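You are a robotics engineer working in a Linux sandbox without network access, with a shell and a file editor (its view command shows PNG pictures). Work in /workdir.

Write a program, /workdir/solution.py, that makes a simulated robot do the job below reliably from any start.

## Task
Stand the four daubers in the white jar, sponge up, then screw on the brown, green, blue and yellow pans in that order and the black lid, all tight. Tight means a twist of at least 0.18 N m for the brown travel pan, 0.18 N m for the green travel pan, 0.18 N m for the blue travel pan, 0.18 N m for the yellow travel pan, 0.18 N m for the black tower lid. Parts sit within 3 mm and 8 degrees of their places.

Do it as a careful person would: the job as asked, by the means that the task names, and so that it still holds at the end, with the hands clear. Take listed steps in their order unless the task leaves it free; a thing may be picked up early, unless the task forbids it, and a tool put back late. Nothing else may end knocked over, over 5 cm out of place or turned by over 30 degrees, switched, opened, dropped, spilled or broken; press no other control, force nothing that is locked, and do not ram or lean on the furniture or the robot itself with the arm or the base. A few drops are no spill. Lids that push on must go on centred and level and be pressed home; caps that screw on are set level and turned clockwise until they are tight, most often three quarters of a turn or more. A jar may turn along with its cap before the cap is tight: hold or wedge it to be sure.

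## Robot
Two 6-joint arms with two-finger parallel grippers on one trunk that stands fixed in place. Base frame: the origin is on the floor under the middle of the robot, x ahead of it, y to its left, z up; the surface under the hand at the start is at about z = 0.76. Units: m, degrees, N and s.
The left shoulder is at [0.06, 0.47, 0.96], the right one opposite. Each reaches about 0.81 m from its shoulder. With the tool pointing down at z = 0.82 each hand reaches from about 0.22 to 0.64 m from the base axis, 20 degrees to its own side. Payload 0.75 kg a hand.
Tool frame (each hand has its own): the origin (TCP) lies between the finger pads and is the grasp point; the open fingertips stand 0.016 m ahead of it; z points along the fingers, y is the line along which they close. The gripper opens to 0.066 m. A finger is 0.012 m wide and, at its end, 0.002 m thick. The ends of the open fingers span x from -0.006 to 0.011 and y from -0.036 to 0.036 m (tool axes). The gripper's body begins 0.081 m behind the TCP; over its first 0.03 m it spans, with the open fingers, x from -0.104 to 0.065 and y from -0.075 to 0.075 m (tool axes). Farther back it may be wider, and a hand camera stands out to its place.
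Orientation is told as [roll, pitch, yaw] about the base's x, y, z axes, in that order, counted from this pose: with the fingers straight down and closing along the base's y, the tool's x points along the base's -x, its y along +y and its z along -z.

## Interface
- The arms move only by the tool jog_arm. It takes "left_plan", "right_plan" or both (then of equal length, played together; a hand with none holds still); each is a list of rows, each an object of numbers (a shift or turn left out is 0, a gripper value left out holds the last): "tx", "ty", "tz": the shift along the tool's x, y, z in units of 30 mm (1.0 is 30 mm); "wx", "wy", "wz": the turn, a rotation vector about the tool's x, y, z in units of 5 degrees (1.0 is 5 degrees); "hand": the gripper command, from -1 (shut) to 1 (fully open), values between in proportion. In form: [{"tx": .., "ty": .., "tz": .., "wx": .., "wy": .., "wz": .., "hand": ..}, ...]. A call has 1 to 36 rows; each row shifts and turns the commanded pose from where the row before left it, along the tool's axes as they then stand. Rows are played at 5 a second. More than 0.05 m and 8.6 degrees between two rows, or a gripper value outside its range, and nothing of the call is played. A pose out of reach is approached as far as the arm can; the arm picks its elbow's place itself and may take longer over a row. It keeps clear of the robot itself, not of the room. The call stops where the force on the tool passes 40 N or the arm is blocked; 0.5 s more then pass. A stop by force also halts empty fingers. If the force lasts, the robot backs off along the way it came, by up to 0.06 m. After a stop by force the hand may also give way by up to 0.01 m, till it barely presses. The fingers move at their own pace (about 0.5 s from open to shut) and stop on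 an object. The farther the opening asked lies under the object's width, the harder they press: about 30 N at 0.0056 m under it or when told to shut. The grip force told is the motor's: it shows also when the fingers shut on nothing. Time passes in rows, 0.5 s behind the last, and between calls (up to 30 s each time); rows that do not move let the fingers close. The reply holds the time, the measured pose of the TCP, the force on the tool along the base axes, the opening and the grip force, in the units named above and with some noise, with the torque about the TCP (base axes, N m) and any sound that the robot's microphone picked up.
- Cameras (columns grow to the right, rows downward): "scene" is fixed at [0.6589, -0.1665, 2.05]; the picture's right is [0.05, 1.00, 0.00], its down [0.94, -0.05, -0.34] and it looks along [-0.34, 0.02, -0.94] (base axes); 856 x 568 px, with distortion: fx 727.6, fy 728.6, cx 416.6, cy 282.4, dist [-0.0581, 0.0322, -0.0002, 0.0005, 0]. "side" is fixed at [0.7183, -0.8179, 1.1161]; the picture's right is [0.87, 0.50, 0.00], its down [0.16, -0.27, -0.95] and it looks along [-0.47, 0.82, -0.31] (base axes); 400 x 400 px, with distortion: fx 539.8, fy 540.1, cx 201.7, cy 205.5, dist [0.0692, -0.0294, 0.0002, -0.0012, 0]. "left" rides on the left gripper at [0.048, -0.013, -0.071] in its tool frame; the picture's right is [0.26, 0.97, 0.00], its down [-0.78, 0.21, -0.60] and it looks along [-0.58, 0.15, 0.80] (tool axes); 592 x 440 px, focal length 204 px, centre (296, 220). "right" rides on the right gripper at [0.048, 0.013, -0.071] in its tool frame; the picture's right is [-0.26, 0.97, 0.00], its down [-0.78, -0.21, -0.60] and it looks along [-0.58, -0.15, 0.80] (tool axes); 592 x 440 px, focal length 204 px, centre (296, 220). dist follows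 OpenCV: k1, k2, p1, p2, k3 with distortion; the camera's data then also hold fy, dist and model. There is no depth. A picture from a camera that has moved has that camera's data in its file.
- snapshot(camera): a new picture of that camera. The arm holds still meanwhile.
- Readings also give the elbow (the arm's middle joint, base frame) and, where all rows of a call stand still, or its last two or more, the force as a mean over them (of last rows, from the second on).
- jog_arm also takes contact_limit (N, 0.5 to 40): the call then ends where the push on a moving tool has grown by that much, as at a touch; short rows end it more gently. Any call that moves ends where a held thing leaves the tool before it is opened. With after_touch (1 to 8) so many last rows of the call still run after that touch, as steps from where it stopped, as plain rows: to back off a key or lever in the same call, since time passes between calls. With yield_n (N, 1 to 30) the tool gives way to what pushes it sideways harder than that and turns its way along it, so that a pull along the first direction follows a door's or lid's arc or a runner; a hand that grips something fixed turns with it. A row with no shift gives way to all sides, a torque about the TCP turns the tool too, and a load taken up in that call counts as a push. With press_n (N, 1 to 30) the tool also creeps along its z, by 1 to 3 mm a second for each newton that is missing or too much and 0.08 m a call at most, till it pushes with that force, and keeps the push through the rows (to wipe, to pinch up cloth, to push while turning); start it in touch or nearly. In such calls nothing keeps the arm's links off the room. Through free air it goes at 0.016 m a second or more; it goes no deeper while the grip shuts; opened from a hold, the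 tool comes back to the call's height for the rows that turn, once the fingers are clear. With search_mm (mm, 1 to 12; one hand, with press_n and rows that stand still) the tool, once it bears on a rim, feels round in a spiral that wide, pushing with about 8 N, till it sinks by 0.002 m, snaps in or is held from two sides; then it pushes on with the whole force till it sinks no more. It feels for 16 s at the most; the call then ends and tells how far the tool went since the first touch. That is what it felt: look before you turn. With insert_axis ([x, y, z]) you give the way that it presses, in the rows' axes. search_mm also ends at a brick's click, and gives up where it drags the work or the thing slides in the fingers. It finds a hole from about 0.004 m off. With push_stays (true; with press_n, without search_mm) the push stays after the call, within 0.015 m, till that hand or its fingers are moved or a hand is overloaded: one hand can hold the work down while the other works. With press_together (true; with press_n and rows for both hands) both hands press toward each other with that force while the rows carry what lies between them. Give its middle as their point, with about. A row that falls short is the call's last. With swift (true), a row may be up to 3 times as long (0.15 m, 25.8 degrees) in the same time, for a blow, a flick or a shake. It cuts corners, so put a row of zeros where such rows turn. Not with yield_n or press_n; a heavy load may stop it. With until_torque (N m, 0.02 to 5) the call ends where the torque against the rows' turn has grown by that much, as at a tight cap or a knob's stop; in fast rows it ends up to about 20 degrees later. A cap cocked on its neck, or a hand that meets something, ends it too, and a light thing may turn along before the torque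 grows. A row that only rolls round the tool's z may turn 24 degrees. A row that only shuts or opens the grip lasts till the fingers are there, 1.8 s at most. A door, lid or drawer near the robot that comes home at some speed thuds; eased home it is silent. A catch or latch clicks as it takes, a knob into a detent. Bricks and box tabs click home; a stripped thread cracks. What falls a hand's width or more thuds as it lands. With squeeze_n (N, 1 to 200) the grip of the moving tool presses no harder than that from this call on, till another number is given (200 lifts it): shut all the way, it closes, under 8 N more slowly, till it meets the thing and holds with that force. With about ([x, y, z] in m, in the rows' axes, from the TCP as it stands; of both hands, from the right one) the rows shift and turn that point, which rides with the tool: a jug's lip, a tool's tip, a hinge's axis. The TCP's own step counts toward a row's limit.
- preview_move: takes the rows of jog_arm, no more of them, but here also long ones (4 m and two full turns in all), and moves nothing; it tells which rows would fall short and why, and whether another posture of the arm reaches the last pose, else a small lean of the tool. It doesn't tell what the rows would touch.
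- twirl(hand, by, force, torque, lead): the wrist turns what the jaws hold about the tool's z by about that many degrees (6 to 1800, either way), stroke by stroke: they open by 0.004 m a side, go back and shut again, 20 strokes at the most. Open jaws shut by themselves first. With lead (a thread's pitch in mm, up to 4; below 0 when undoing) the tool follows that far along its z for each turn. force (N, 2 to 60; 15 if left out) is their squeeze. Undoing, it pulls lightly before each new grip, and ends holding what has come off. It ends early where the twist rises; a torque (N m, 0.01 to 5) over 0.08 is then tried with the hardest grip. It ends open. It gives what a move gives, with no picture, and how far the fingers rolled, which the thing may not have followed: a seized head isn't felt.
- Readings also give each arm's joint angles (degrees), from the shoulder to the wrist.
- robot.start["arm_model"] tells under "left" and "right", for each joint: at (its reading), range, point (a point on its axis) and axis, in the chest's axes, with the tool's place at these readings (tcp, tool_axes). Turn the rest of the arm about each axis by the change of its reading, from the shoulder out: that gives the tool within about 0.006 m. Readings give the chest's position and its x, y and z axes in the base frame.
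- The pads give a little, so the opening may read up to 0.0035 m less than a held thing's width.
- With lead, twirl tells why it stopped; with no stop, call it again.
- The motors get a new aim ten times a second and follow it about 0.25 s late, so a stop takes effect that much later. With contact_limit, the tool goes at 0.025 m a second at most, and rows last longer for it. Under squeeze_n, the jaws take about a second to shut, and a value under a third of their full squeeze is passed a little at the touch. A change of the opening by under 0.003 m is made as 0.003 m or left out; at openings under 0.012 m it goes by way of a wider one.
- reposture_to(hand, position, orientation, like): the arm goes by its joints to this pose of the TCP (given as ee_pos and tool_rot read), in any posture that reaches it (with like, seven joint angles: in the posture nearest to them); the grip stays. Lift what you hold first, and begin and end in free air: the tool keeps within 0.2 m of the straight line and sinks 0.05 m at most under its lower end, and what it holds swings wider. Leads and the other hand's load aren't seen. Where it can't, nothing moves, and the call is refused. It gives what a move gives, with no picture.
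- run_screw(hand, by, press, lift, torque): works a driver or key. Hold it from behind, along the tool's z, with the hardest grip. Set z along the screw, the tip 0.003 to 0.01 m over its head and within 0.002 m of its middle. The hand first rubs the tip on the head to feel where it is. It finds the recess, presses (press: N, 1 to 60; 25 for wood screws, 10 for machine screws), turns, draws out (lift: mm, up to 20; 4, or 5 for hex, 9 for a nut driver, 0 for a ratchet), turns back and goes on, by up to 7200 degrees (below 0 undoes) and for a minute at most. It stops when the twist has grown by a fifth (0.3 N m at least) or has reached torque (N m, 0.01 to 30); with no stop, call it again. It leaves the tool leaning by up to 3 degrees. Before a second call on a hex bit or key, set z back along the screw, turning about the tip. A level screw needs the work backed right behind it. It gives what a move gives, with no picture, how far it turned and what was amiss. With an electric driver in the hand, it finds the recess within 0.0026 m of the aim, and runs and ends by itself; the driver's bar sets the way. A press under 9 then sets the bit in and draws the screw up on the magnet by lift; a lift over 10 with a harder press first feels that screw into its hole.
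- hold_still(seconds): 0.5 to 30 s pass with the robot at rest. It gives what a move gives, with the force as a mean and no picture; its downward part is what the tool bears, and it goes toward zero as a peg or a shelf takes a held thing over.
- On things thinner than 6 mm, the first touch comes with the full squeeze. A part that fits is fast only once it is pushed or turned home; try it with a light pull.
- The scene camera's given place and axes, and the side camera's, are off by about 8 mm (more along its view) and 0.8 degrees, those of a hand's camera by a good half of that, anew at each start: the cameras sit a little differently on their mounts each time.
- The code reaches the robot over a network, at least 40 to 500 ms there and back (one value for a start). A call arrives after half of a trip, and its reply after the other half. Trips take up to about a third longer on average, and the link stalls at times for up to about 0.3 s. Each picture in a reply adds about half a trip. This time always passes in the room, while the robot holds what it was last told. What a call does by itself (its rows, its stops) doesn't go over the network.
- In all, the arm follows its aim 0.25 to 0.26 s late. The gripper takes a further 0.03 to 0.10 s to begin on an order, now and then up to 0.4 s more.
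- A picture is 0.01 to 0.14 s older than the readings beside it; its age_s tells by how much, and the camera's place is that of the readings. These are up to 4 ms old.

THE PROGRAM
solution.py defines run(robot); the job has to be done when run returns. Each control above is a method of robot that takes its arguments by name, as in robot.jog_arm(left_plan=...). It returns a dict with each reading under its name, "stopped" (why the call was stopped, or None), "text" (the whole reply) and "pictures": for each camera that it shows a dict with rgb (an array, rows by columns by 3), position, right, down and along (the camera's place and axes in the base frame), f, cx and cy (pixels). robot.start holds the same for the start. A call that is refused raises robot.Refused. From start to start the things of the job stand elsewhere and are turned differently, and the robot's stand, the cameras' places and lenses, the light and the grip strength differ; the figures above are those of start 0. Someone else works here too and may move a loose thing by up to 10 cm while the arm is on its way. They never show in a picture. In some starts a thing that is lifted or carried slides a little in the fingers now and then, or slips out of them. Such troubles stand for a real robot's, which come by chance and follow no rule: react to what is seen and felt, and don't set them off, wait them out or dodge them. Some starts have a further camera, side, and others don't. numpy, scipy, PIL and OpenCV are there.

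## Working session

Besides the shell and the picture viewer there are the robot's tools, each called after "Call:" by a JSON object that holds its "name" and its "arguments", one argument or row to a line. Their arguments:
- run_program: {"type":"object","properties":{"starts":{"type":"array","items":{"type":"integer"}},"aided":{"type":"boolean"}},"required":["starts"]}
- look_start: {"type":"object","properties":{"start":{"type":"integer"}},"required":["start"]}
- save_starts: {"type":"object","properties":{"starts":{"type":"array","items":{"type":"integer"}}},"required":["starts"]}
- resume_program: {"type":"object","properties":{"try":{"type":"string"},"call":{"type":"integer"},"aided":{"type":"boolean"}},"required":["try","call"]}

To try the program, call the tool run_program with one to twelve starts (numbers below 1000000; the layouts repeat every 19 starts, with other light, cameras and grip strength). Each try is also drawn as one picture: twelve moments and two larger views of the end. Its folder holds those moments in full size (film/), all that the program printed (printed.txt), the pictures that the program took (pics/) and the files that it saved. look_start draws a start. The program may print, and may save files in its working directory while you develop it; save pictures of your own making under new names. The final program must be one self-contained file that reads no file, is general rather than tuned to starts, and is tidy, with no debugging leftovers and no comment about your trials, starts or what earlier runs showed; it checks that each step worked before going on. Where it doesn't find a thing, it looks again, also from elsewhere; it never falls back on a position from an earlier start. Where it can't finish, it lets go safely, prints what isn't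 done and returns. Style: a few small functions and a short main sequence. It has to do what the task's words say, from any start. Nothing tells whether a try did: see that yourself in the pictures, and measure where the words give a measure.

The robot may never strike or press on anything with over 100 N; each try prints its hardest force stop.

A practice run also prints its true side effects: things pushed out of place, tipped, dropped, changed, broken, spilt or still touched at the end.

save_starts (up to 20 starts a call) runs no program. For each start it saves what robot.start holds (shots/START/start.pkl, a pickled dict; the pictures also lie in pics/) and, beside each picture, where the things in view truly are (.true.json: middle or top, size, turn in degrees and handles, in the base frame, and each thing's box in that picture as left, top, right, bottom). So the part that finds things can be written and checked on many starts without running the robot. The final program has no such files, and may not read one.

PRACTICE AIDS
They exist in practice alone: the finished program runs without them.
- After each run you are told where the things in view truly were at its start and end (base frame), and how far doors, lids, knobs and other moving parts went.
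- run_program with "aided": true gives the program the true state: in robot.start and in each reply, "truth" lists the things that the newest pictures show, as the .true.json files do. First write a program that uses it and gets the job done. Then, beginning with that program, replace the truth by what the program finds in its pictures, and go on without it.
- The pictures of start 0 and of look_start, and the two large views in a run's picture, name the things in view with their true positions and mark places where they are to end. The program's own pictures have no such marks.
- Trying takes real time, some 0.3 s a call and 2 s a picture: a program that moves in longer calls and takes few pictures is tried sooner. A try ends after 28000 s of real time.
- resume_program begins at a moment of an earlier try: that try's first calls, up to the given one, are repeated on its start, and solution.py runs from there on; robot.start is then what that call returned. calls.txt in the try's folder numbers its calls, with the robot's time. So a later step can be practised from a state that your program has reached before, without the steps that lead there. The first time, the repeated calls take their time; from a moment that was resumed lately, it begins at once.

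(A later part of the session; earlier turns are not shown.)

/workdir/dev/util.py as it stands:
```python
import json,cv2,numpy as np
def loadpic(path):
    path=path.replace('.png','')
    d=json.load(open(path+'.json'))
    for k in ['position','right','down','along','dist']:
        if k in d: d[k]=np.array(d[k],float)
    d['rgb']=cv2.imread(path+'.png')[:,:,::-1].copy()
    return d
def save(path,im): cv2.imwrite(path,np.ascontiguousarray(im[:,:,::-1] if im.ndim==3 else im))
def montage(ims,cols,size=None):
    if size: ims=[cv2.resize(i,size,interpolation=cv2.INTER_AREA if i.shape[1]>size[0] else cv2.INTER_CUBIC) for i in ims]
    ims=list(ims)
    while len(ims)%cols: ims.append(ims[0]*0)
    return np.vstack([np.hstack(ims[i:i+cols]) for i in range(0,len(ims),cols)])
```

```bash
cd /workdir/dev; cat p6_handle.py
```

```text
from p5_plan import *

# ---------------------------------------------------------------- getting ready, and looking over the table

CAPS = ["brown", "green", "blue", "yellow", "lid"]
FIRST_LEVEL, TIER = 0.0292, 0.014
LEANS = (0, 12, 24, 36)
Move = collections.namedtuple("Move", "arm part grip azimuth goal tool")


class Job:
    """The arms, what is done so far, and where the parts were last seen."""

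    def __init__(self, robot):
        self.robot, self.left, self.right = robot, Arm(robot, "left"), Arm(robot, "right")
        self.scene_pose, self.tower, self.loose = None, None, []
        self.daubers_in, self.caps_tight, self.retries = 0, 0, 0

    def others(self, part=None):
        return [other for other in self.loose + [self.tower] if other is not None and other is not part]

    def replace(self, old, new):
        if old is self.tower:
            self.tower = new
        else:
            self.loose = [part for part in self.loose if part is not old] + ([new] if new else [])
        return new


def cap_level(index):
    return FIRST_LEVEL + index * TIER


def park(arm, parts):
    """Take the arm out of the scene camera's view, and open its hand."""
    goal = arm.base @ pointing([0.24, arm.sign * 0.44, 1.03], 0)
    if norm((goal - arm.pose)[:3, 3]) > 0.05:
        if arm.pose[2, 3] < 0.12:
            arm.move(raised(arm.pose, min(0.03, 0.12 - arm.pose[2, 3])))
        travel(arm, goal, parts, 0.03)
    if arm.opening < 0.06:
        arm.grip(0.066)


def park_both(job):
    for arm in (job.right, job.left):
        park(arm, job.others())


def scene_view(job):
    park_both(job)
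    view = View(job.robot.snapshot(camera="scene")["pictures"]["scene"])
    if job.scene_pose is not None:
        view.pose = job.scene_pose
    return view


def calibrate(arm):
    """Find the hand camera's mount and the arm's errors from looks at the board."""
    taken = []
    for x, y, z, azimuth in [(-0.06, 0.17, 0.15, 30), (-0.03, 0.19, 0.12, 75), (-0.05, 0.2, 0.12, 10),
                             (-0.06, 0.12, 0.13, 50), (0, 0.21, 0.17, 100), (-0.07, 0.16, 0.19, 0)]:
        goal = pointing([x, arm.sign * y, z], -arm.sign * azimuth)
        if arm.posture(goal) is None:
            continue
        arm.move(goal)
        taken.append((arm.snapshot(), arm.angles))
        mount = fit_mount([view for view, _ in taken], arm.side, arm.opening) if len(taken) > 2 else None
        if mount is None:
            continue
        arm.mount, now = mount, arm.angles
        for view, arm.angles in taken:
            arm.place_view(view)
            if fit_board(view):
                arm.learn(view)
        arm.angles = now
        say("calibrated", arm.side, len(taken), len(arm.looks), (mount - MOUNTS[arm.side])[:3, 3] * 1000, np.degrees(arm.errors[:9]), arm.errors[9:] * 1000)  #dbg
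        if len(arm.looks) > 1:
            return
    raise Trouble("the %s hand's camera could not be calibrated" % arm.side)


def get_ready(job):
    view = scene_view(job)
    board = find_board(view)
    if board is None:
        raise Trouble("the board was not found")
    for arm in (job.left, job.right):
        if len(arm.looks) < 2:
            arm.base = inverse(board)
            calibrate(arm)
            park(arm, [])
    job.scene_pose = view.pose


def sweep(job):
    """Views of the board and its surroundings from the hands."""
    for arm in (job.right, job.left):
        for x, y in ((-0.1, 0.24), (0.03, 0.24), (0.03, 0.08), (-0.1, 0.08)):
            goal = pointing([x, arm.sign * y, 0.18], 0)
            if arm.posture(goal) is not None:
                travel(arm, goal, job.others())
                yield arm.look()
        park(arm, job.others())


def pick_out(wanted, views):
    """The wanted parts, each given by its kind and level, as far as the views show them."""
    found, missing = [], collections.Counter(wanted)
    for view in views:
        for kind, level in +missing:
            for part in find_parts(kind, view, level):
                if missing[kind, level] and all(
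                        norm((part.top - other.top)[:2]) > max(radius(other.kind), 0.012) for other in found):
                    found.append(part)
                    missing[kind, level] -= 1
        if not +missing:
            break
    return found


def survey(job, closely):
    """Find the tower and the loose parts. If the tower's tight top is hidden, the next cap is on it already."""
    caps = [(kind, 0.0) for kind in CAPS[job.caps_tight:]]
    top = (CAPS[job.caps_tight - 1], cap_level(job.caps_tight - 1)) if job.caps_tight else ("jar", 0.0)
    scene = [scene_view(job)]
    views = itertools.chain(sweep(job), scene) if closely else itertools.chain(scene, sweep(job))
    found = pick_out(caps + [top] + [("dauber", 0.0)] * (4 - job.daubers_in), views)
    job.loose = [part for part in found if part.kind != top[0]]
    towers = [part for part in found if part.kind == top[0]]
    if not towers and caps and job.daubers_in == 4:
        job.loose = [part for part in found if part.kind != caps[0][0]]
        towers = pick_out([(caps[0][0], cap_level(job.caps_tight))], scene)
    say("survey", *["%s%s%s" % (p.kind[:3], (p.foot[:2] * 1000).round().astype(int), "t%d" % p.tilt if p.tilt > 3 else "") for p in towers + job.loose])  #dbg
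    park_both(job)
    if not towers:
        raise Trouble("the jar was not found")
    job.tower = towers[0]


# ---------------------------------------------------------------- taking parts and putting them down

def seen_again(view, part):
    """The part as this view shows it, near where it was."""
    near = [other for other in find_parts(part.kind, view, part.level)
            if norm((other.top - part.top)[:2]) < (0.025 if part.kind == "dauber" else 0.12)]
    same = still_there(view, part) if part.kind == "dauber" or not near else None
    if not near and not same:
        raise Trouble("the %s is not where it was" % part.kind)
    seen = max(near[:1] + ([same] if same else []),
               key=lambda other: merit(part.kind, view, *fit_resting(part.kind, view, other.pose)))
    say("   seen", part.kind, sh(seen.pose), "moved", (seen.pose - part.pose)[:3, 3] * 1000)  #dbg
    return seen


def sits_well(arm, view):
    """Measure the load's place in the fingers anew; tells whether it has stayed where it was."""
    load, expected = arm.load, arm.pose @ arm.load.pose
    if load.kind == "dauber":
        pose, quality = fit_part("sponge", view, expected, HELD, (8, 5, 3, 2))
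    else:
        pose, quality = fit_part(load.kind, view, expected, SLID, (8, 5, 3))
        for _ in range(6):
            before, (pose, quality) = pose, fit_part(load.kind, view, pose, HELD)
            if norm((pose - before)[:3, 2]) < 0.02:
                break
    say("   load", arm.robot.pics, sh(inverse(arm.pose) @ pose), "was", sh(load.pose), "q %.2f" % quality)  #dbg
    if quality < (0.38 if load.kind == "dauber" else 0.5):
        return False
    arm.load = load.at(inverse(arm.pose) @ pose)
    return norm((pose - expected)[:3, 3]) < 0.004


def look_with_load(arm):
    view = arm.look()
    if not sits_well(arm, view):
        raise Trouble("the %s has slipped in the fingers" % arm.load.kind)
    return view


def holds(arm, kind):
    return abs(arm.opening - 2 * radius(kind) + 0.0015) < 0.003


def take(job, arm, part, grip, azimuth):
    """Look at the part from above the grip and lift it. If it lies otherwise or is gripped badly, it stays."""
    if abs(arm.opening - grip.opening) > 0.003:
        arm.grip(grip.opening)
    tool = grip_pose(part.pose, grip, azimuth)
    try:
        travel(arm, raised(tool, HOVER), job.others())
        seen = job.replace(part, seen_again(arm.look(), part))
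        if norm((seen.pose - part.pose)[:3, 3]) > 0.007 or seen.pose[:3, 2] @ part.pose[:3, 2] < 0.995:
            return seen
        tool = grip_pose(seen.pose, grip, azimuth)
        arm.move(raised(tool, height(seen.kind) + 0.012 - grip.along), 0.0012)
        arm.move(raised(tool, 0.006), 0.005, 0.012)
        arm.move(tool, 0.001, 0.012)
    except Trouble:
        arm.failed_grips.append(tool)
        raise
    arm.grip(0, squeeze_n=15 if seen.kind == "dauber" else 200)
    say("   grip", arm.opening, arm.reply[arm.side + "_gripper_force"], arm.miss(tool) * 1000)  #dbg
    if not holds(arm, seen.kind) or abs(arm.miss(tool)[2]) > 0.0028:
        arm.grip(grip.opening, squeeze_n=200)
        arm.move(raised(arm.pose, 0.03), 0.008, 0.012)
        say("   bad grip")  #dbg
        return seen
    in_hand = inverse(arm.pose) @ seen.pose
    in_hand[1, 3] -= carry(in_hand, UP * grip.along)[1]
    arm.load, arm.release = seen.at(in_hand), grip.opening
    job.replace(seen, None)
    arm.move(raised(arm.pose, 0.02), 0.008, 0.012)
    return seen


def tool_for(arm, pose, like):
    """The tool's pose, turned as little as may be from the given one, at which its load has this pose."""
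    axis = like[:3, :3] @ arm.load.pose[:3, 2]
    rotation = turn(np.cross(axis, pose[:3, 2])) @ like[:3, :3]
    return frame(rotation, pose[:3, 3] - rotation @ arm.load.pose[:3, 3])


def let_go(arm):
    arm.grip(arm.release, squeeze_n=200)
    arm.load = None
    arm.move(raised(arm.pose, 0.03), 0.008, 0.012)


def put_down(job, arm, goal, like, depth=0.001):
    """Set the load down with the goal's pose, or up to so much deeper, the tool being about as given.

    If it bears on something too soon, it is lifted again and the spot counts as taken by a thing of the jar's size.
    """
    travel(arm, raised(like, 0.03), job.others(), 0.004)
    sits_well(arm, arm.look())
    tool = tool_for(arm, goal.pose, like)
    lower(arm, raised(tool, -depth))
    say("   down %.1f" % (1000 * (arm.pose - tool)[2, 3]))  #dbg
    if (arm.pose - tool)[2, 3] > 0.008:
        job.loose.append(Part("jar", upright(at_height(goal.foot[:2], 0)), 0.0))
        arm.move(raised(arm.pose, 0.02), 0.008, 0.012)
        raise Trouble("something is in the way under the %s" % goal.kind)
    let_go(arm)
    if job.tower is None:
        job.tower = goal
    else:
        job.loose.append(goal)


def free_spots(job, part, cost):
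    """The spots on the board with room for the part and a finite cost, the cheapest and roomiest first."""
    spots = at_height(lattice(np.arange(-0.075, 0.076, 0.015), np.arange(-0.225, 0.226, 0.015)), 0)
    gaps = np.array([gap_to(spot[None], job.others(part)) for spot in spots]) - radius(part.kind)
    costs = np.array([cost(spot) + 0.2 * norm(spot - part.foot) for spot in spots]) - 2 * np.minimum(gaps, 0.045)
    return [spots[i] for i in np.argsort(costs) if gaps[i] > 0.012 and np.isfinite(costs[i])]


def builder_cost(job, spot):
    """How awkward a spot is for the right hand to work at from straight above."""
    away, ahead = norm((spot - job.right.shoulder)[:2]), carry(inverse(job.right.stand), spot)[0]
    return np.inf if away > 0.57 or ahead < 0.27 else 3 * (max(away - 0.49, 0) + max(0.31 - ahead, 0))


def upright_grip(job, part, others):
    """The azimuth at which the right hand can take the part along its axis, or None."""
    return None if part.tilt > 45 else best_azimuth(job.right, part, grip_for(part), others, 0.045)


def can_go_on(job, part, others, halfway):
    """Whether the right hand can take the part along its axis, stand it up if it lies, or fetch it from halfway."""
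    if part.tilt < 45 and not halfway:
        return upright_grip(job, part, others) is not None
    leans = (45, -45) if part.tilt > 45 else LEANS
    return any(best_azimuth(job.right, part, grip_for(part, lean), others, 0.06) is not None for lean in leans)


def plan_move(job, part, cost, halfway=False):
    """A way to bring the part to a free spot, or None. A lying part is stood up, or else laid down elsewhere."""
    others, spots = job.others(part), free_spots(job, part, cost)
    groups = [(45, -45), (90, -90), (105, -105, 75, -75)] if part.tilt > 45 else [LEANS]
    for leans, spare in itertools.product(groups, (0.075, 0.025)):
        for lean, arm in itertools.product(leans, (job.left,) if halfway else (job.right, job.left)):
            grip, flat = grip_for(part, lean), abs(lean) > 60
            azimuth = best_azimuth(arm, part, grip, others, spare)
            rests = [lying(degrees) for degrees in range(0, 360, 45)] if flat else [np.eye(3)]
            for spot, rest in itertools.product(spots, rests) if azimuth is not None else ():
                goal = part.at(frame(rest, spot + UP * (radius(part.kind) if flat else part.level)))
                there = best_azimuth(arm, goal, grip, others, spare)
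                if there is not None and can_go_on(job, goal, others, halfway):
                    return Move(arm, part, grip, azimuth, goal, grip_pose(goal.pose, grip, there))
    return None


def plan_room(job, part, cost):
    """A way to clear away a loose part that keeps this one from being moved, or None."""
    nearest = sorted(job.others(part), key=lambda other: norm(other.foot - part.foot))
    for count in (1, 2):
        for gone in itertools.combinations([other for other in nearest if other is not job.tower], count):
            cleared = copy.copy(job)
            for other in gone:
                cleared.replace(other, None)
            later = plan_move(cleared, part, cost)
            move = later and plan_move(job, gone[0], lambda spot: builder_cost(job, spot) if min(
                norm(spot - part.foot), norm(spot - later.goal.foot)) > 0.075 else np.inf)
            if move:
                return move
    return None


def plan_halfway(job, part):
    """A way for the left hand to bring the part nearer to the right one, or None."""
    def away(spot):
        return norm(spot - job.right.shoulder)

    return plan_move(job, part, lambda spot: away(spot) if away(spot) < away(part.foot) - 0.03 else np.inf, True)


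def move_part(job, part, cost):
    """Bring the part to a cheap spot, or move what is in the way, or bring it halfway; gives it as it is then."""
    move = plan_move(job, part, cost) or plan_room(job, part, cost) or plan_halfway(job, part)
    if move is None:
        job.left.failed_grips, job.right.failed_grips = [], []
        raise Trouble("there is no way to move the %s" % part.kind)
    say("move", move.part.kind, move.arm.side, move.grip, move.azimuth, "to", move.goal.foot * 1000)  #dbg
    park(job.left if move.arm is job.right else job.right, job.others())
    moved = take(job, move.arm, move.part, move.grip, move.azimuth)
    if move.arm.load:
        put_down(job, move.arm, move.goal, move.tool)
        moved = move.goal
    return moved if move.part is part else part


def fetch(job, kind):
    """Get a part of this kind into the right hand, held along its axis: the handiest, or after a trouble another."""
    parts = [part for part in job.loose if part.kind == kind]
    if not parts:
        raise Trouble("no loose %s was found" % kind)
    parts.sort(key=lambda p: (upright_grip(job, p, job.others(p)) is None, norm(p.foot - job.tower.foot)))
    part = parts[job.retries % len(parts)]
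    for _ in range(8):
        azimuth = upright_grip(job, part, job.others(part))
        if azimuth is None:
            part = move_part(job, part, lambda spot: builder_cost(job, spot))
        else:
            park(job.left, job.others())
            part = take(job, job.right, part, grip_for(part), azimuth)
            if job.right.load:
                return
    raise Trouble("the %s could not be taken" % kind)
```

```bash
cd /workdir/dev; cat p7_job.py; cat head.txt
```

```text
from p6_handle import *
import contextlib

# ---------------------------------------------------------------- a place to build the tower

HOLD_HEIGHT, HOLD_LEVEL = 0.012, 0.092


def holder_azimuth(job, spot):
    return heading(job.left, spot) - 30


def holder_pose(job, place, back):
    """The left hand reaching from the side for the jar's axis at this place, or so far back from there."""
    return pointing(place, holder_azimuth(job, place), 85) @ upright([-ROLL_AXIS, 0, -0.007 - back])


def site_cost(job, spot, limit):
    """How awkward a spot is for the right hand to build at while the left one holds."""
    cost = builder_cost(job, spot)
    if not np.isfinite(cost) or (np.abs(spot[:2]) > BOARD_HALF - 0.032).any():
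        return np.inf
    spare = job.left.spare_reach(holder_pose(job, at_height(spot[:2], HOLD_LEVEL), 0))
    cost += 3 * max(0.09 - spare, 0)
    return cost if cost < limit else np.inf


def well_placed(job):
    spot = job.tower.foot
    return np.isfinite(site_cost(job, spot, 0.105)) and gap_to(spot[None], job.loose) > radius("jar") + 0.008


def builder_azimuth(job):
    """The way that the right hand faces over the tower; after a trouble it tries another."""
    return heading(job.right, job.tower.foot) - 20 * (job.retries % 3)


def viewpoint(job):
    """The right hand's pose at which its camera is straight above the tower."""
    azimuth = builder_azimuth(job)
    return pointing(job.tower.top + yaw(azimuth)[:, 0] * 0.045 + UP * 0.062, azimuth)


def view_tower(job):
    """Find the tower anew with the right hand's camera."""
    arm = job.right
    for _ in range(3):
        before = job.tower
        travel(arm, viewpoint(job), job.others())
        view = look_with_load(arm) if arm.load else arm.look()
        job.tower = seen_again(view, before)
        if norm(job.tower.foot - before.foot) < 0.012:
            return view
        if not well_placed(job):
            break
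    raise Trouble("the jar has been moved")


# ---------------------------------------------------------------- the daubers

JAR_FLOOR, DIVIDER_TOP, SLOT_RADIUS = 0.0048, 0.0256, 0.0134


def empty_slots(job):
    """The directions from the jar's middle to its empty compartments."""
    view = view_tower(job)
    angle, clear = divider_angle(view, job.tower.pose)
    if clear < 0.1:
        raise Trouble("the jar's compartments cannot be made out")
    ways = [yaw(angle + 45 + 90 * i)[:, 0] for i in range(4)]
    patch = at_height(lattice(*[np.linspace(-0.003, 0.003, 5)] * 2), JAR_FLOOR + height("dauber"))
    rim = circle(0.0232, 10) + UP * height("jar")

    def brightness(points):
        return np.median(view.sample(view.project(carry(job.tower.pose, points)))[:, 1])

    say("   slots", angle, "%.2f" % clear, [int(100 * brightness(patch + SLOT_RADIUS * way) / brightness(rim)) for way in ways])  #dbg
    empty = [way for way in ways if brightness(patch + SLOT_RADIUS * way) < 0.45 * brightness(rim)]
    job.daubers_in = 4 - len(empty)
    return empty


def lower_into(job, way):
    """Lower the held dauber into the compartment that lies this way; tells whether it got past the divider."""
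    arm, like = job.right, pointing(job.tower.foot, builder_azimuth(job))

    def tool(out, level):
        return tool_for(arm, upright(job.tower.foot + out * way + UP * level), like)

    arm.move(tool(SLOT_RADIUS - 0.002, 0.041), 0.0015, 0.012)
    look_with_load(arm)
    arm.move(tool(SLOT_RADIUS - 0.0015, 0.034), 0.0015, 0.012)
    arm.move(tool(SLOT_RADIUS + 0.001, DIVIDER_TOP + 0.005), 0.001, 0.012)
    lower(arm, tool(SLOT_RADIUS + 0.001, height("jar") + 0.001 - (arm.load.pose[2, 3] - 0.016)))
    say("   in", (carry(arm.pose, arm.load.foot) - job.tower.foot - SLOT_RADIUS * way) * 1000)  #dbg
    look_with_load(arm)
    return carry(arm.pose, arm.load.foot)[2] < DIVIDER_TOP - 0.0018


def stand_dauber(job):
    """Stand one more dauber in the jar."""
    arm = job.right
    if all(part.kind != "dauber" for part in job.loose) and not empty_slots(job):
        return
    fetch(job, "dauber")
    empty = empty_slots(job)
    if not empty:
        raise Trouble("the jar is full")
    farthest = max(empty, key=lambda way: way @ yaw(builder_azimuth(job))[:, 0])
    for _ in range(4):
        if lower_into(job, farthest):
            break
        arm.move(raised(arm.pose, 0.025), 0.004, 0.012)
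        view_tower(job)
    else:
        raise Trouble("a dauber does not go into the jar")
    arm.release = 0.021
    let_go(arm)
    if len(empty_slots(job)) >= len(empty):
        raise Trouble("a dauber is not in the jar")


# ---------------------------------------------------------------- the pans and the lid

PRESS, WIND_UP, RUN_DOWN, TIGHT = 4, 155, 270, 0.5


def twist(arm, degrees, **options):
    """Turn the load clockwise about its own axis; gives the torque that this takes at the end."""
    count = int(np.ceil(abs(degrees) / 7))
    arm.jog([{"wz": degrees / count / 5}] * count + [{}, {}], about=[*arm.load.pose[:2, 3].tolist(), 0], **options)
    return arm.reply["right_moment"][2]


def press_on(job):
    """Set the held cap level on the tower's neck and press it lightly. On the jar's thin rim it feels its way."""
    arm = job.right
    seat = upright(job.tower.foot + UP * cap_level(job.caps_tight))
    like = pointing(seat[:3, 3], builder_azimuth(job) + WIND_UP)
    for rise, within in ((0.017, 0.002), (0.009, 0.0012)):
        arm.move(raised(tool_for(arm, seat, like), rise), within, 0.02)
        look_with_load(arm)
    arm.move(raised(tool_for(arm, seat, like), 0.008), 0.0008, 0.012)
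    a = carry(arm.pose, arm.load.foot) - seat[:3, 3]  #dbg
    arm.load = arm.load._replace(level=cap_level(job.caps_tight))
    arm.follow(arm.route(raised(tool_for(arm, seat, like), 0.001), 0.003))
    b = carry(arm.pose, arm.load.foot) - job.tower.foot  #dbg
    if job.tower.kind == "jar" and carry(arm.pose, arm.load.foot)[2] > 0.003:
        arm.jog([{}] * 4, press_n=PRESS, search_mm=3)
        say("   search", (carry(arm.pose, arm.load.foot) - job.tower.foot) * 1000, arm.reply["text"].split("\n")[-1][-60:])  #dbg
    else:
        arm.jog([{}] * 8, press_n=PRESS, push_stays=True)
    say("   SEAT", arm.load.kind, a * 1000, b * 1000, (carry(arm.pose, arm.load.foot) - job.tower.foot) * 1000, "az %.0f" % heading(arm, job.tower.foot))  #dbg


def is_down(arm):
    """Whether the held cap is low enough to be round the neck rather than on top of it."""
    look_with_load(arm)
    say("   gap %.1f" % (1000 * carry(arm.pose, arm.load.foot)[2]), sh(arm.pose @ arm.load.pose))  #dbg
    return abs(carry(arm.pose, arm.load.foot)[2]) < 0.003


def came_along(job):
    """Lift the cap and look where the tower stood; tells whether the tower hangs on the cap."""
    arm = job.right
    arm.move(raised(arm.pose, 0.02), 0.004, 0.012)
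    travel(arm, viewpoint(job), job.loose)
    view = look_with_load(arm)
    return not (find_parts(job.tower.kind, view, job.tower.level) or still_there(view, job.tower))


def caught(job):
    """Whether the cap is on the start of the thread. In doubt it is lifted, and set back if the tower hangs on it."""
    if is_down(job.right):
        return True
    if not came_along(job):
        return False
    press_on(job)
    return True


def set_cap(job):
    """Get the next cap onto the tower's thread and run it down; gives the tower's spot."""
    arm = job.right
    fetch(job, CAPS[job.caps_tight])
    for _ in range(5):
        view_tower(job)
        if norm(arm.load.pose[:2, 2]) > 0.09:
            raise Trouble("the %s is held askew" % arm.load.kind)
        press_on(job)
        if caught(job):
            twist(arm, RUN_DOWN, press_n=PRESS, push_stays=True)
            if is_down(arm) or came_along(job):
                spot, job.tower = job.tower.foot, None
                return spot
        arm.load = arm.load._replace(level=0.0)
    raise Trouble("the %s does not go onto the neck" % arm.load.kind)


def turn_against_holder(job):
    """With the jar in the left hand's grip, turn the top cap for one stroke; tells whether it became tight."""
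    arm, holder = job.right, job.left
    holder.grip(0, squeeze_n=200)
    if not holds(holder, "jar"):
        raise Trouble("the left hand missed the jar")
    turned, stiff, torque = 0, 0, 0.0
    while torque < TIGHT and stiff < 22 and turned < 52:
        step = 5 if torque < 0.2 else 3 if torque < 0.3 else 1.25
        turned, torque = turned + step, twist(arm, step)
        stiff += step * (torque > 0.33)
        say(" %g:%.2f/%.2f" % (turned, torque, arm.reply["left_moment"][2]), end="")  #dbg
    say("")  #dbg
    holder.grip(0.066)
    tight = (torque >= TIGHT or stiff >= 22) and holds(arm, arm.load.kind)
    if tight:
        print("Tight: %s, turned with %.2f N m against %.2f N m in the holding hand."
              % (arm.load.kind, torque, -arm.reply["left_moment"][2]))
    return tight


def turn_tight(job, standing):
    """Hold the tower above where it stood and turn its top cap, stroke by stroke; tells whether it became tight."""
    arm, holder = job.right, job.left
    like = grip_pose(standing.pose, grip_for(standing), holder_azimuth(job, standing.foot) + 40)
    for _ in range(13):
        arm.move(raised(tool_for(arm, standing.pose, like), HOLD_LEVEL - HOLD_HEIGHT), 0.003)
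        look_with_load(arm)
        place = carry(arm.pose @ arm.load.pose, UP * (HOLD_HEIGHT - arm.load.level))
        if norm(holder.pose[:3, 3] - place) > 0.05:
            holder.move(holder_pose(job, place, 0.05), 0.003)
            holder.look()
        holder.move(holder_pose(job, place, 0), 0.002, 0.012)
        if turn_against_holder(job):
            return True
    return False


def sits_flush(job):
    """Whether the tower's top cap is level and at its proper height."""
    view = view_tower(job)
    pose, _ = fit_part(job.tower.kind, view, job.tower.pose, FREE)
    say("   tower", sh(pose), "level", job.tower.level * 1000)  #dbg
    return abs(pose[2, 3] - job.tower.level) <= 0.003 and job.tower.at(pose).tilt <= 7


def tighten(job, spot):
    """Lift the tower by its top cap, have the left hand hold the jar, turn the cap tight and set the tower back."""
    arm, holder = job.right, job.left
    standing = arm.load.at(upright(spot + UP * arm.load.level))
    travel(holder, holder_pose(job, spot + UP * HOLD_LEVEL, 0.13), job.others())
    holder.look()
    arm.move(raised(arm.pose, 0.02), 0.008, 0.012)
    try:
        tight = turn_tight(job, standing)
    finally:
        if holder.opening < 0.06:
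            holder.grip(0.066)
        holder.move(holder.pose @ upright([0, 0, -0.12]))
    put_down(job, arm, standing, grip_pose(standing.pose, grip_for(standing), holder_azimuth(job, spot) + 20))
    if not tight:
        raise Trouble("the %s does not get tight" % standing.kind)
    if not sits_flush(job):
        raise Trouble("the %s does not sit flush" % standing.kind)
    job.caps_tight += 1


def retake_cap(job):
    """Take the tower by a top cap that is on but not yet tight."""
    azimuth = upright_grip(job, job.tower, job.loose)
    if azimuth is None:
        raise Trouble("the tower cannot be gripped")
    tower = take(job, job.right, job.tower, grip_for(job.tower), azimuth)
    if not job.right.load:
        raise Trouble("the tower has been moved")
    return tower.foot


# ---------------------------------------------------------------- the job

def put_aside(job, arm):
    """Stand the load on a free spot nearby, if the hand reaches one; a dauber held level is laid there."""
    load = arm.load.at(arm.pose @ arm.load.pose)
    rest = upright(UP * load.level)
    if load.tilt > 60:
        rest = frame(lying(np.degrees(np.arctan2(load.pose[1, 2], load.pose[0, 2]))), UP * radius(load.kind))
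    for spot in free_spots(job, load, lambda spot: 0):
        goal = load.at(upright(spot) @ rest)
        like = tool_for(arm, goal.pose, arm.pose)
        if arm.posture(like) is not None and clearance(arm, like, arm.release, job.others()) > 0.003:
            put_down(job, arm, goal, like, load.level + 0.002)
            return


def recover(job):
    """Put down what a hand still holds, on a free spot or else right below, and let go."""
    for arm in (job.left, job.right):
        for _ in range(2):
            with contextlib.suppress(Trouble):
                if arm.load and arm.opening > 0.004:
                    put_aside(job, arm)
        with contextlib.suppress(Trouble):
            if arm.load and arm.opening > 0.004:
                lower(arm, raised(arm.pose, -carry(arm.pose, shell(arm.load))[:, 2].min()))
        with contextlib.suppress(Trouble):
            if arm.load or arm.opening < 0.06:
                let_go(arm)


def next_step(job):
    if not well_placed(job):
        move_part(job, job.tower, lambda spot: site_cost(job, spot, 0.08))
    elif job.daubers_in < 4:
        stand_dauber(job)
    else:
        tighten(job, retake_cap(job) if job.tower.kind == CAPS[job.caps_tight] else set_cap(job))


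def run(robot):
    from logrobot import Log; robot = Log(robot)  #dbg
    job, troubles = Job(robot), 0
    import os; os.path.exists('/workdir/dev/hook.py') and exec(open('/workdir/dev/hook.py').read(), globals())  #dbg
    for _ in range(60):
        try:
            if job.scene_pose is None:
                get_ready(job)
            survey(job, closely=job.retries % 3 == 2)
            if job.caps_tight == len(CAPS):
                print("The daubers are in the jar, and the pans and the lid are on and tight.")
                say("DONE troubles", troubles, "calls", robot.n)  #dbg
                return
            say("== step", job.daubers_in, job.caps_tight, "call", robot.n, "pic", robot.pics)  #dbg
            next_step(job)
            job.retries = 0
        except Trouble as trouble:
            print("Trouble:", trouble)
            say("TROUBLE", trouble, "at call", robot.n, "pic", robot.pics)  #dbg
            recover(job)
            troubles, job.retries = troubles + 1, job.retries + 1
            if troubles > 15:
                break
            if troubles > 7 or job.retries > 3: break  #dbg
    with contextlib.suppress(Trouble):
        park_both(job)
    print("Not done: %d daubers are not in the jar; not on and tight: %s."
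          % (4 - job.daubers_in, ", ".join(CAPS[job.caps_tight:])))
"""Stand four daubers in a jar, then screw four pans and a lid onto it, all tight.

The right hand builds. The left hand holds the jar while a cap is tightened, and hands over what lies out of the
right one's reach. The grid on the board tells where each camera truly is.
"""
import collections
import contextlib
import copy
import functools
import itertools
```

```bash
cd /workdir/dev; cat t56.py; ls ../runs/060_start300/pics | tail -30 | head -5; python t56.py 060_start300 624 628 633 638 643 648; cp /tmp/a.png /tmp/a300.png; python t56.py 060_start309 661 666 685 688 691 694; cat ../runs/060_start309/printed.txt | head -20; ls ../runs/060_start309/pics | grep png | tail -130 | head -24 | tr '\n' ' '
```

```text
import sys,cv2,numpy as np,glob
from util import *
run=sys.argv[1]; ims=[]
for n in sys.argv[2:]:
    f=glob.glob('/workdir/runs/%s/pics/%03d_*.png'%(run,int(n)))[0]
    im=cv2.cvtColor(cv2.imread(f),cv2.COLOR_BGR2RGB); im=cv2.resize(im,(480,356)); im=np.clip(255*(im/255.)**.8,0,255).astype('u1'); cv2.putText(im,f.split('/')[-1],(3,14),0,.5,(255,255,0)); ims.append(im)
save('/tmp/a.png',montage(ims,min(3,len(ims))))
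936_right.json
936_right.png
941_right.json
941_right.png
945_scene.json
Trouble: the brown is held askew
Tight: brown, turned with 0.67 N m against 0.54 N m in the holding hand.
Tight: green, turned with 0.57 N m against 0.45 N m in the holding hand.
Tight: blue, turned with 0.58 N m against 0.44 N m in the holding hand.
Trouble: stopped in row 16 (right hand): the held thing left the tool; the commanded pose is now the measured one
Trouble: no loose yellow was found
Trouble: no loose yellow was found
Trouble: no loose yellow was found
Trouble: no loose yellow was found
Trouble: no loose yellow was found
Trouble: no loose yellow was found
Trouble: no loose yellow was found
Trouble: no loose yellow was found
Trouble: no loose yellow was found
Trouble: no loose yellow was found
Trouble: no loose yellow was found
Trouble: no loose yellow was found
Trouble: no loose yellow was found
Trouble: no loose yellow was found
Not done: 0 daubers are not in the jar; not on and tight: yellow, lid.
467_right.png 471_right.png 475_left.png 479_right.png 482_left.png 500_right.png 521_right.png 530_right.png 536_scene.png 540_right.png 550_right.png 553_right.png 557_right.png 564_right.png 568_right.png 571_left.png 576_right.png 579_left.png 598_right.png 621_right.png 631_right.png 636_scene.png 640_left.png 652_left.png Traceback (most recent call last):
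  File "/workdir/dev/t56.py", line 5, in <module>
    f=glob.glob('/workdir/runs/%s/pics/%03d_*.png'%(run,int(n)))[0]
      ~~~~~~~~~~~~~~~~~~~~~~~~~~~~~~~~~~~~~~~~~~~~~~~~~~~~~~~~~~^^^
IndexError: list index out of range
```

```bash
cd /workdir/dev; ls ../runs/060_start309/pics | grep png | awk -F_ '$1>630 && $1<720' | tr '\n' ' '; python t56.py 060_start309 636 666 685 688 691 694; cp /tmp/a.png /tmp/a309.png
```

```text
631_right.png 636_scene.png 640_left.png 652_left.png 666_right.png 685_scene.png 688_right.png 691_right.png 694_right.png 697_right.png 701_left.png 704_left.png 707_left.png 709_scene.png 712_right.png 715_right.png 718_right.png 
```

View /tmp/a300.png

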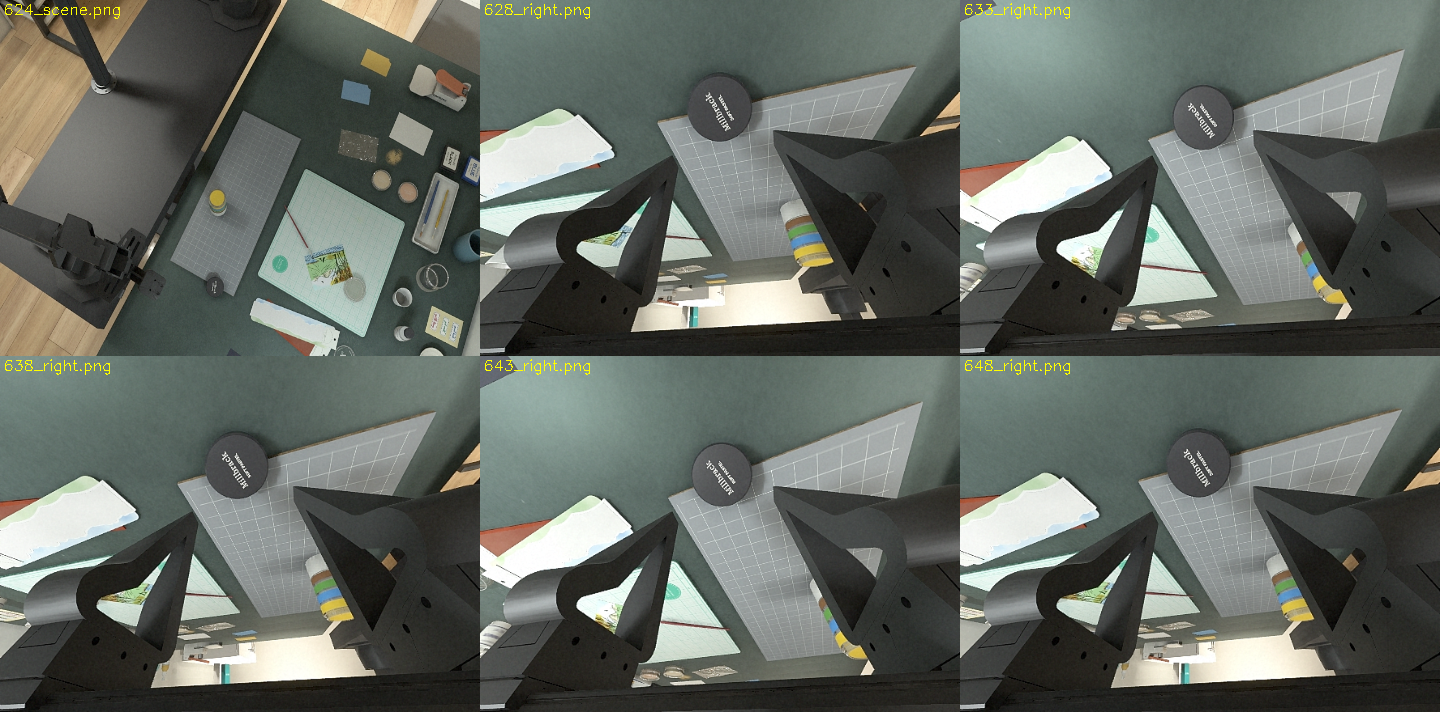

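View /tmp/a309.png

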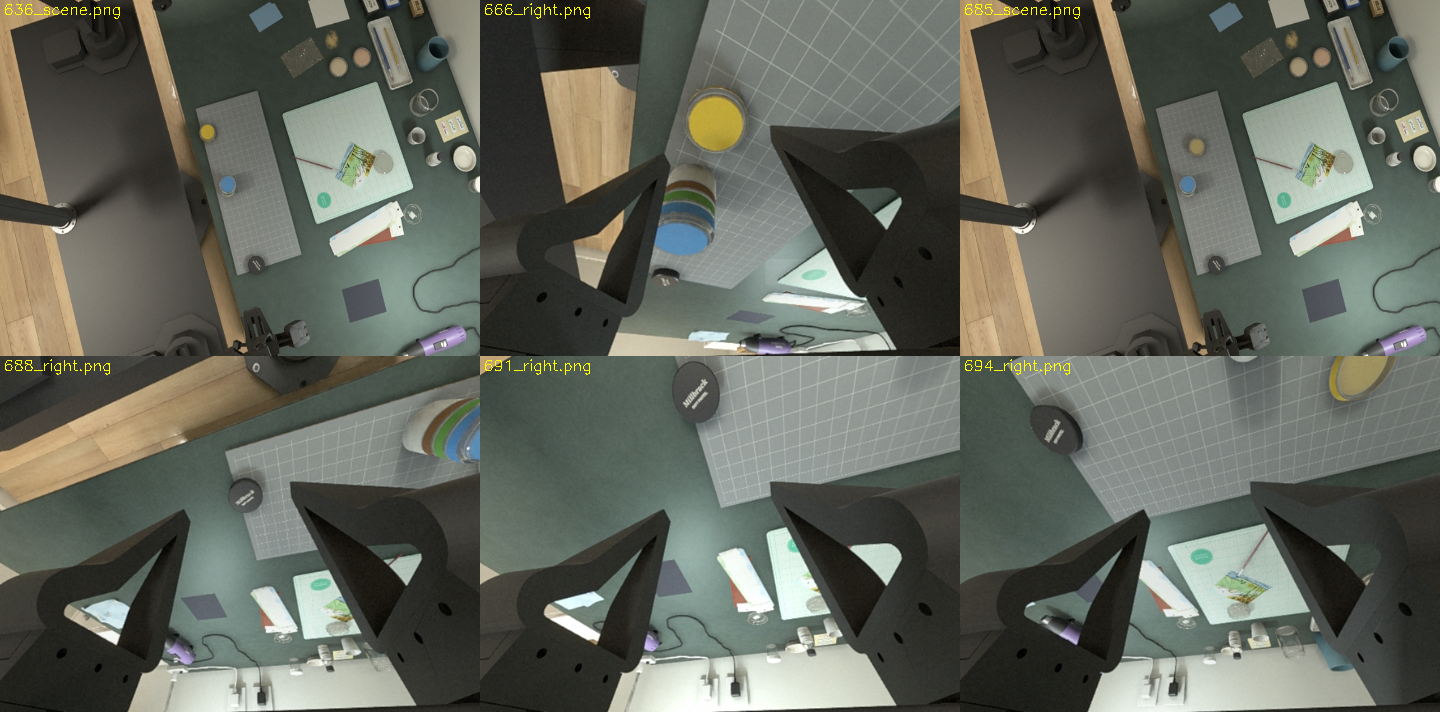

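```bash
cd /workdir/dev; cat t60.py; cat util.py; cat > /tmp/c.py <<'E'
import cv2,numpy as np,glob,sys
sys.path.insert(0,'/workdir/dev')
from util import *
ims=[]
for n in (694,697,701,704,707):
    f=glob.glob('/workdir/runs/060_start309/pics/%03d_*.png'%n)[0]
    im=cv2.cvtColor(cv2.imread(f),cv2.COLOR_BGR2RGB); ims.append(im)
im=cv2.cvtColor(cv2.imread('/workdir/runs/060_start309/pics/685_scene.png'),cv2.COLOR_BGR2RGB)
ims.append(cv2.resize(im[190:330,340:528],(592,440),interpolation=cv2.INTER_CUBIC))
save('/tmp/a.png',montage(ims,3))
E
python /tmp/c.py
```

```text
from show import *; import json,glob
from t39 import dbg as dbgf, col
def load(f):
    d=json.load(open(f[:-4]+'.json')); d['rgb']=cv2.cvtColor(cv2.imread(f),cv2.COLOR_BGR2RGB); return View(d)
if __name__=='__main__':
    pose=None; ims=[]
    for f in sorted(glob.glob('../runs/050_start215/pics/*scene.png'))[1:6]:
        v=load(f)
        if pose is None: B=find_board(v); pose=v.pose
        v.pose=pose; print(f); dbgf('dauber',v)
        c=carry(inverse(B),[.222,-.106,.767]); print(c)
        ims.append(crop(v,c,.04,400))
    col(v,[c+[d,0,.005] for d in np.arange(-.016,.017,.004)])
    save('/tmp/a.png',montage(ims,3))
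import json,cv2,numpy as np
def loadpic(path):
    path=path.replace('.png','')
    d=json.load(open(path+'.json'))
    for k in ['position','right','down','along','dist']:
        if k in d: d[k]=np.array(d[k],float)
    d['rgb']=cv2.imread(path+'.png')[:,:,::-1].copy()
    return d
def save(path,im): cv2.imwrite(path,np.ascontiguousarray(im[:,:,::-1] if im.ndim==3 else im))
def montage(ims,cols,size=None):
    if size: ims=[cv2.resize(i,size,interpolation=cv2.INTER_AREA if i.shape[1]>size[0] else cv2.INTER_CUBIC) for i in ims]
    ims=list(ims)
    while len(ims)%cols: ims.append(ims[0]*0)
    return np.vstack([np.hstack(ims[i:i+cols]) for i in range(0,len(ims),cols)])
```

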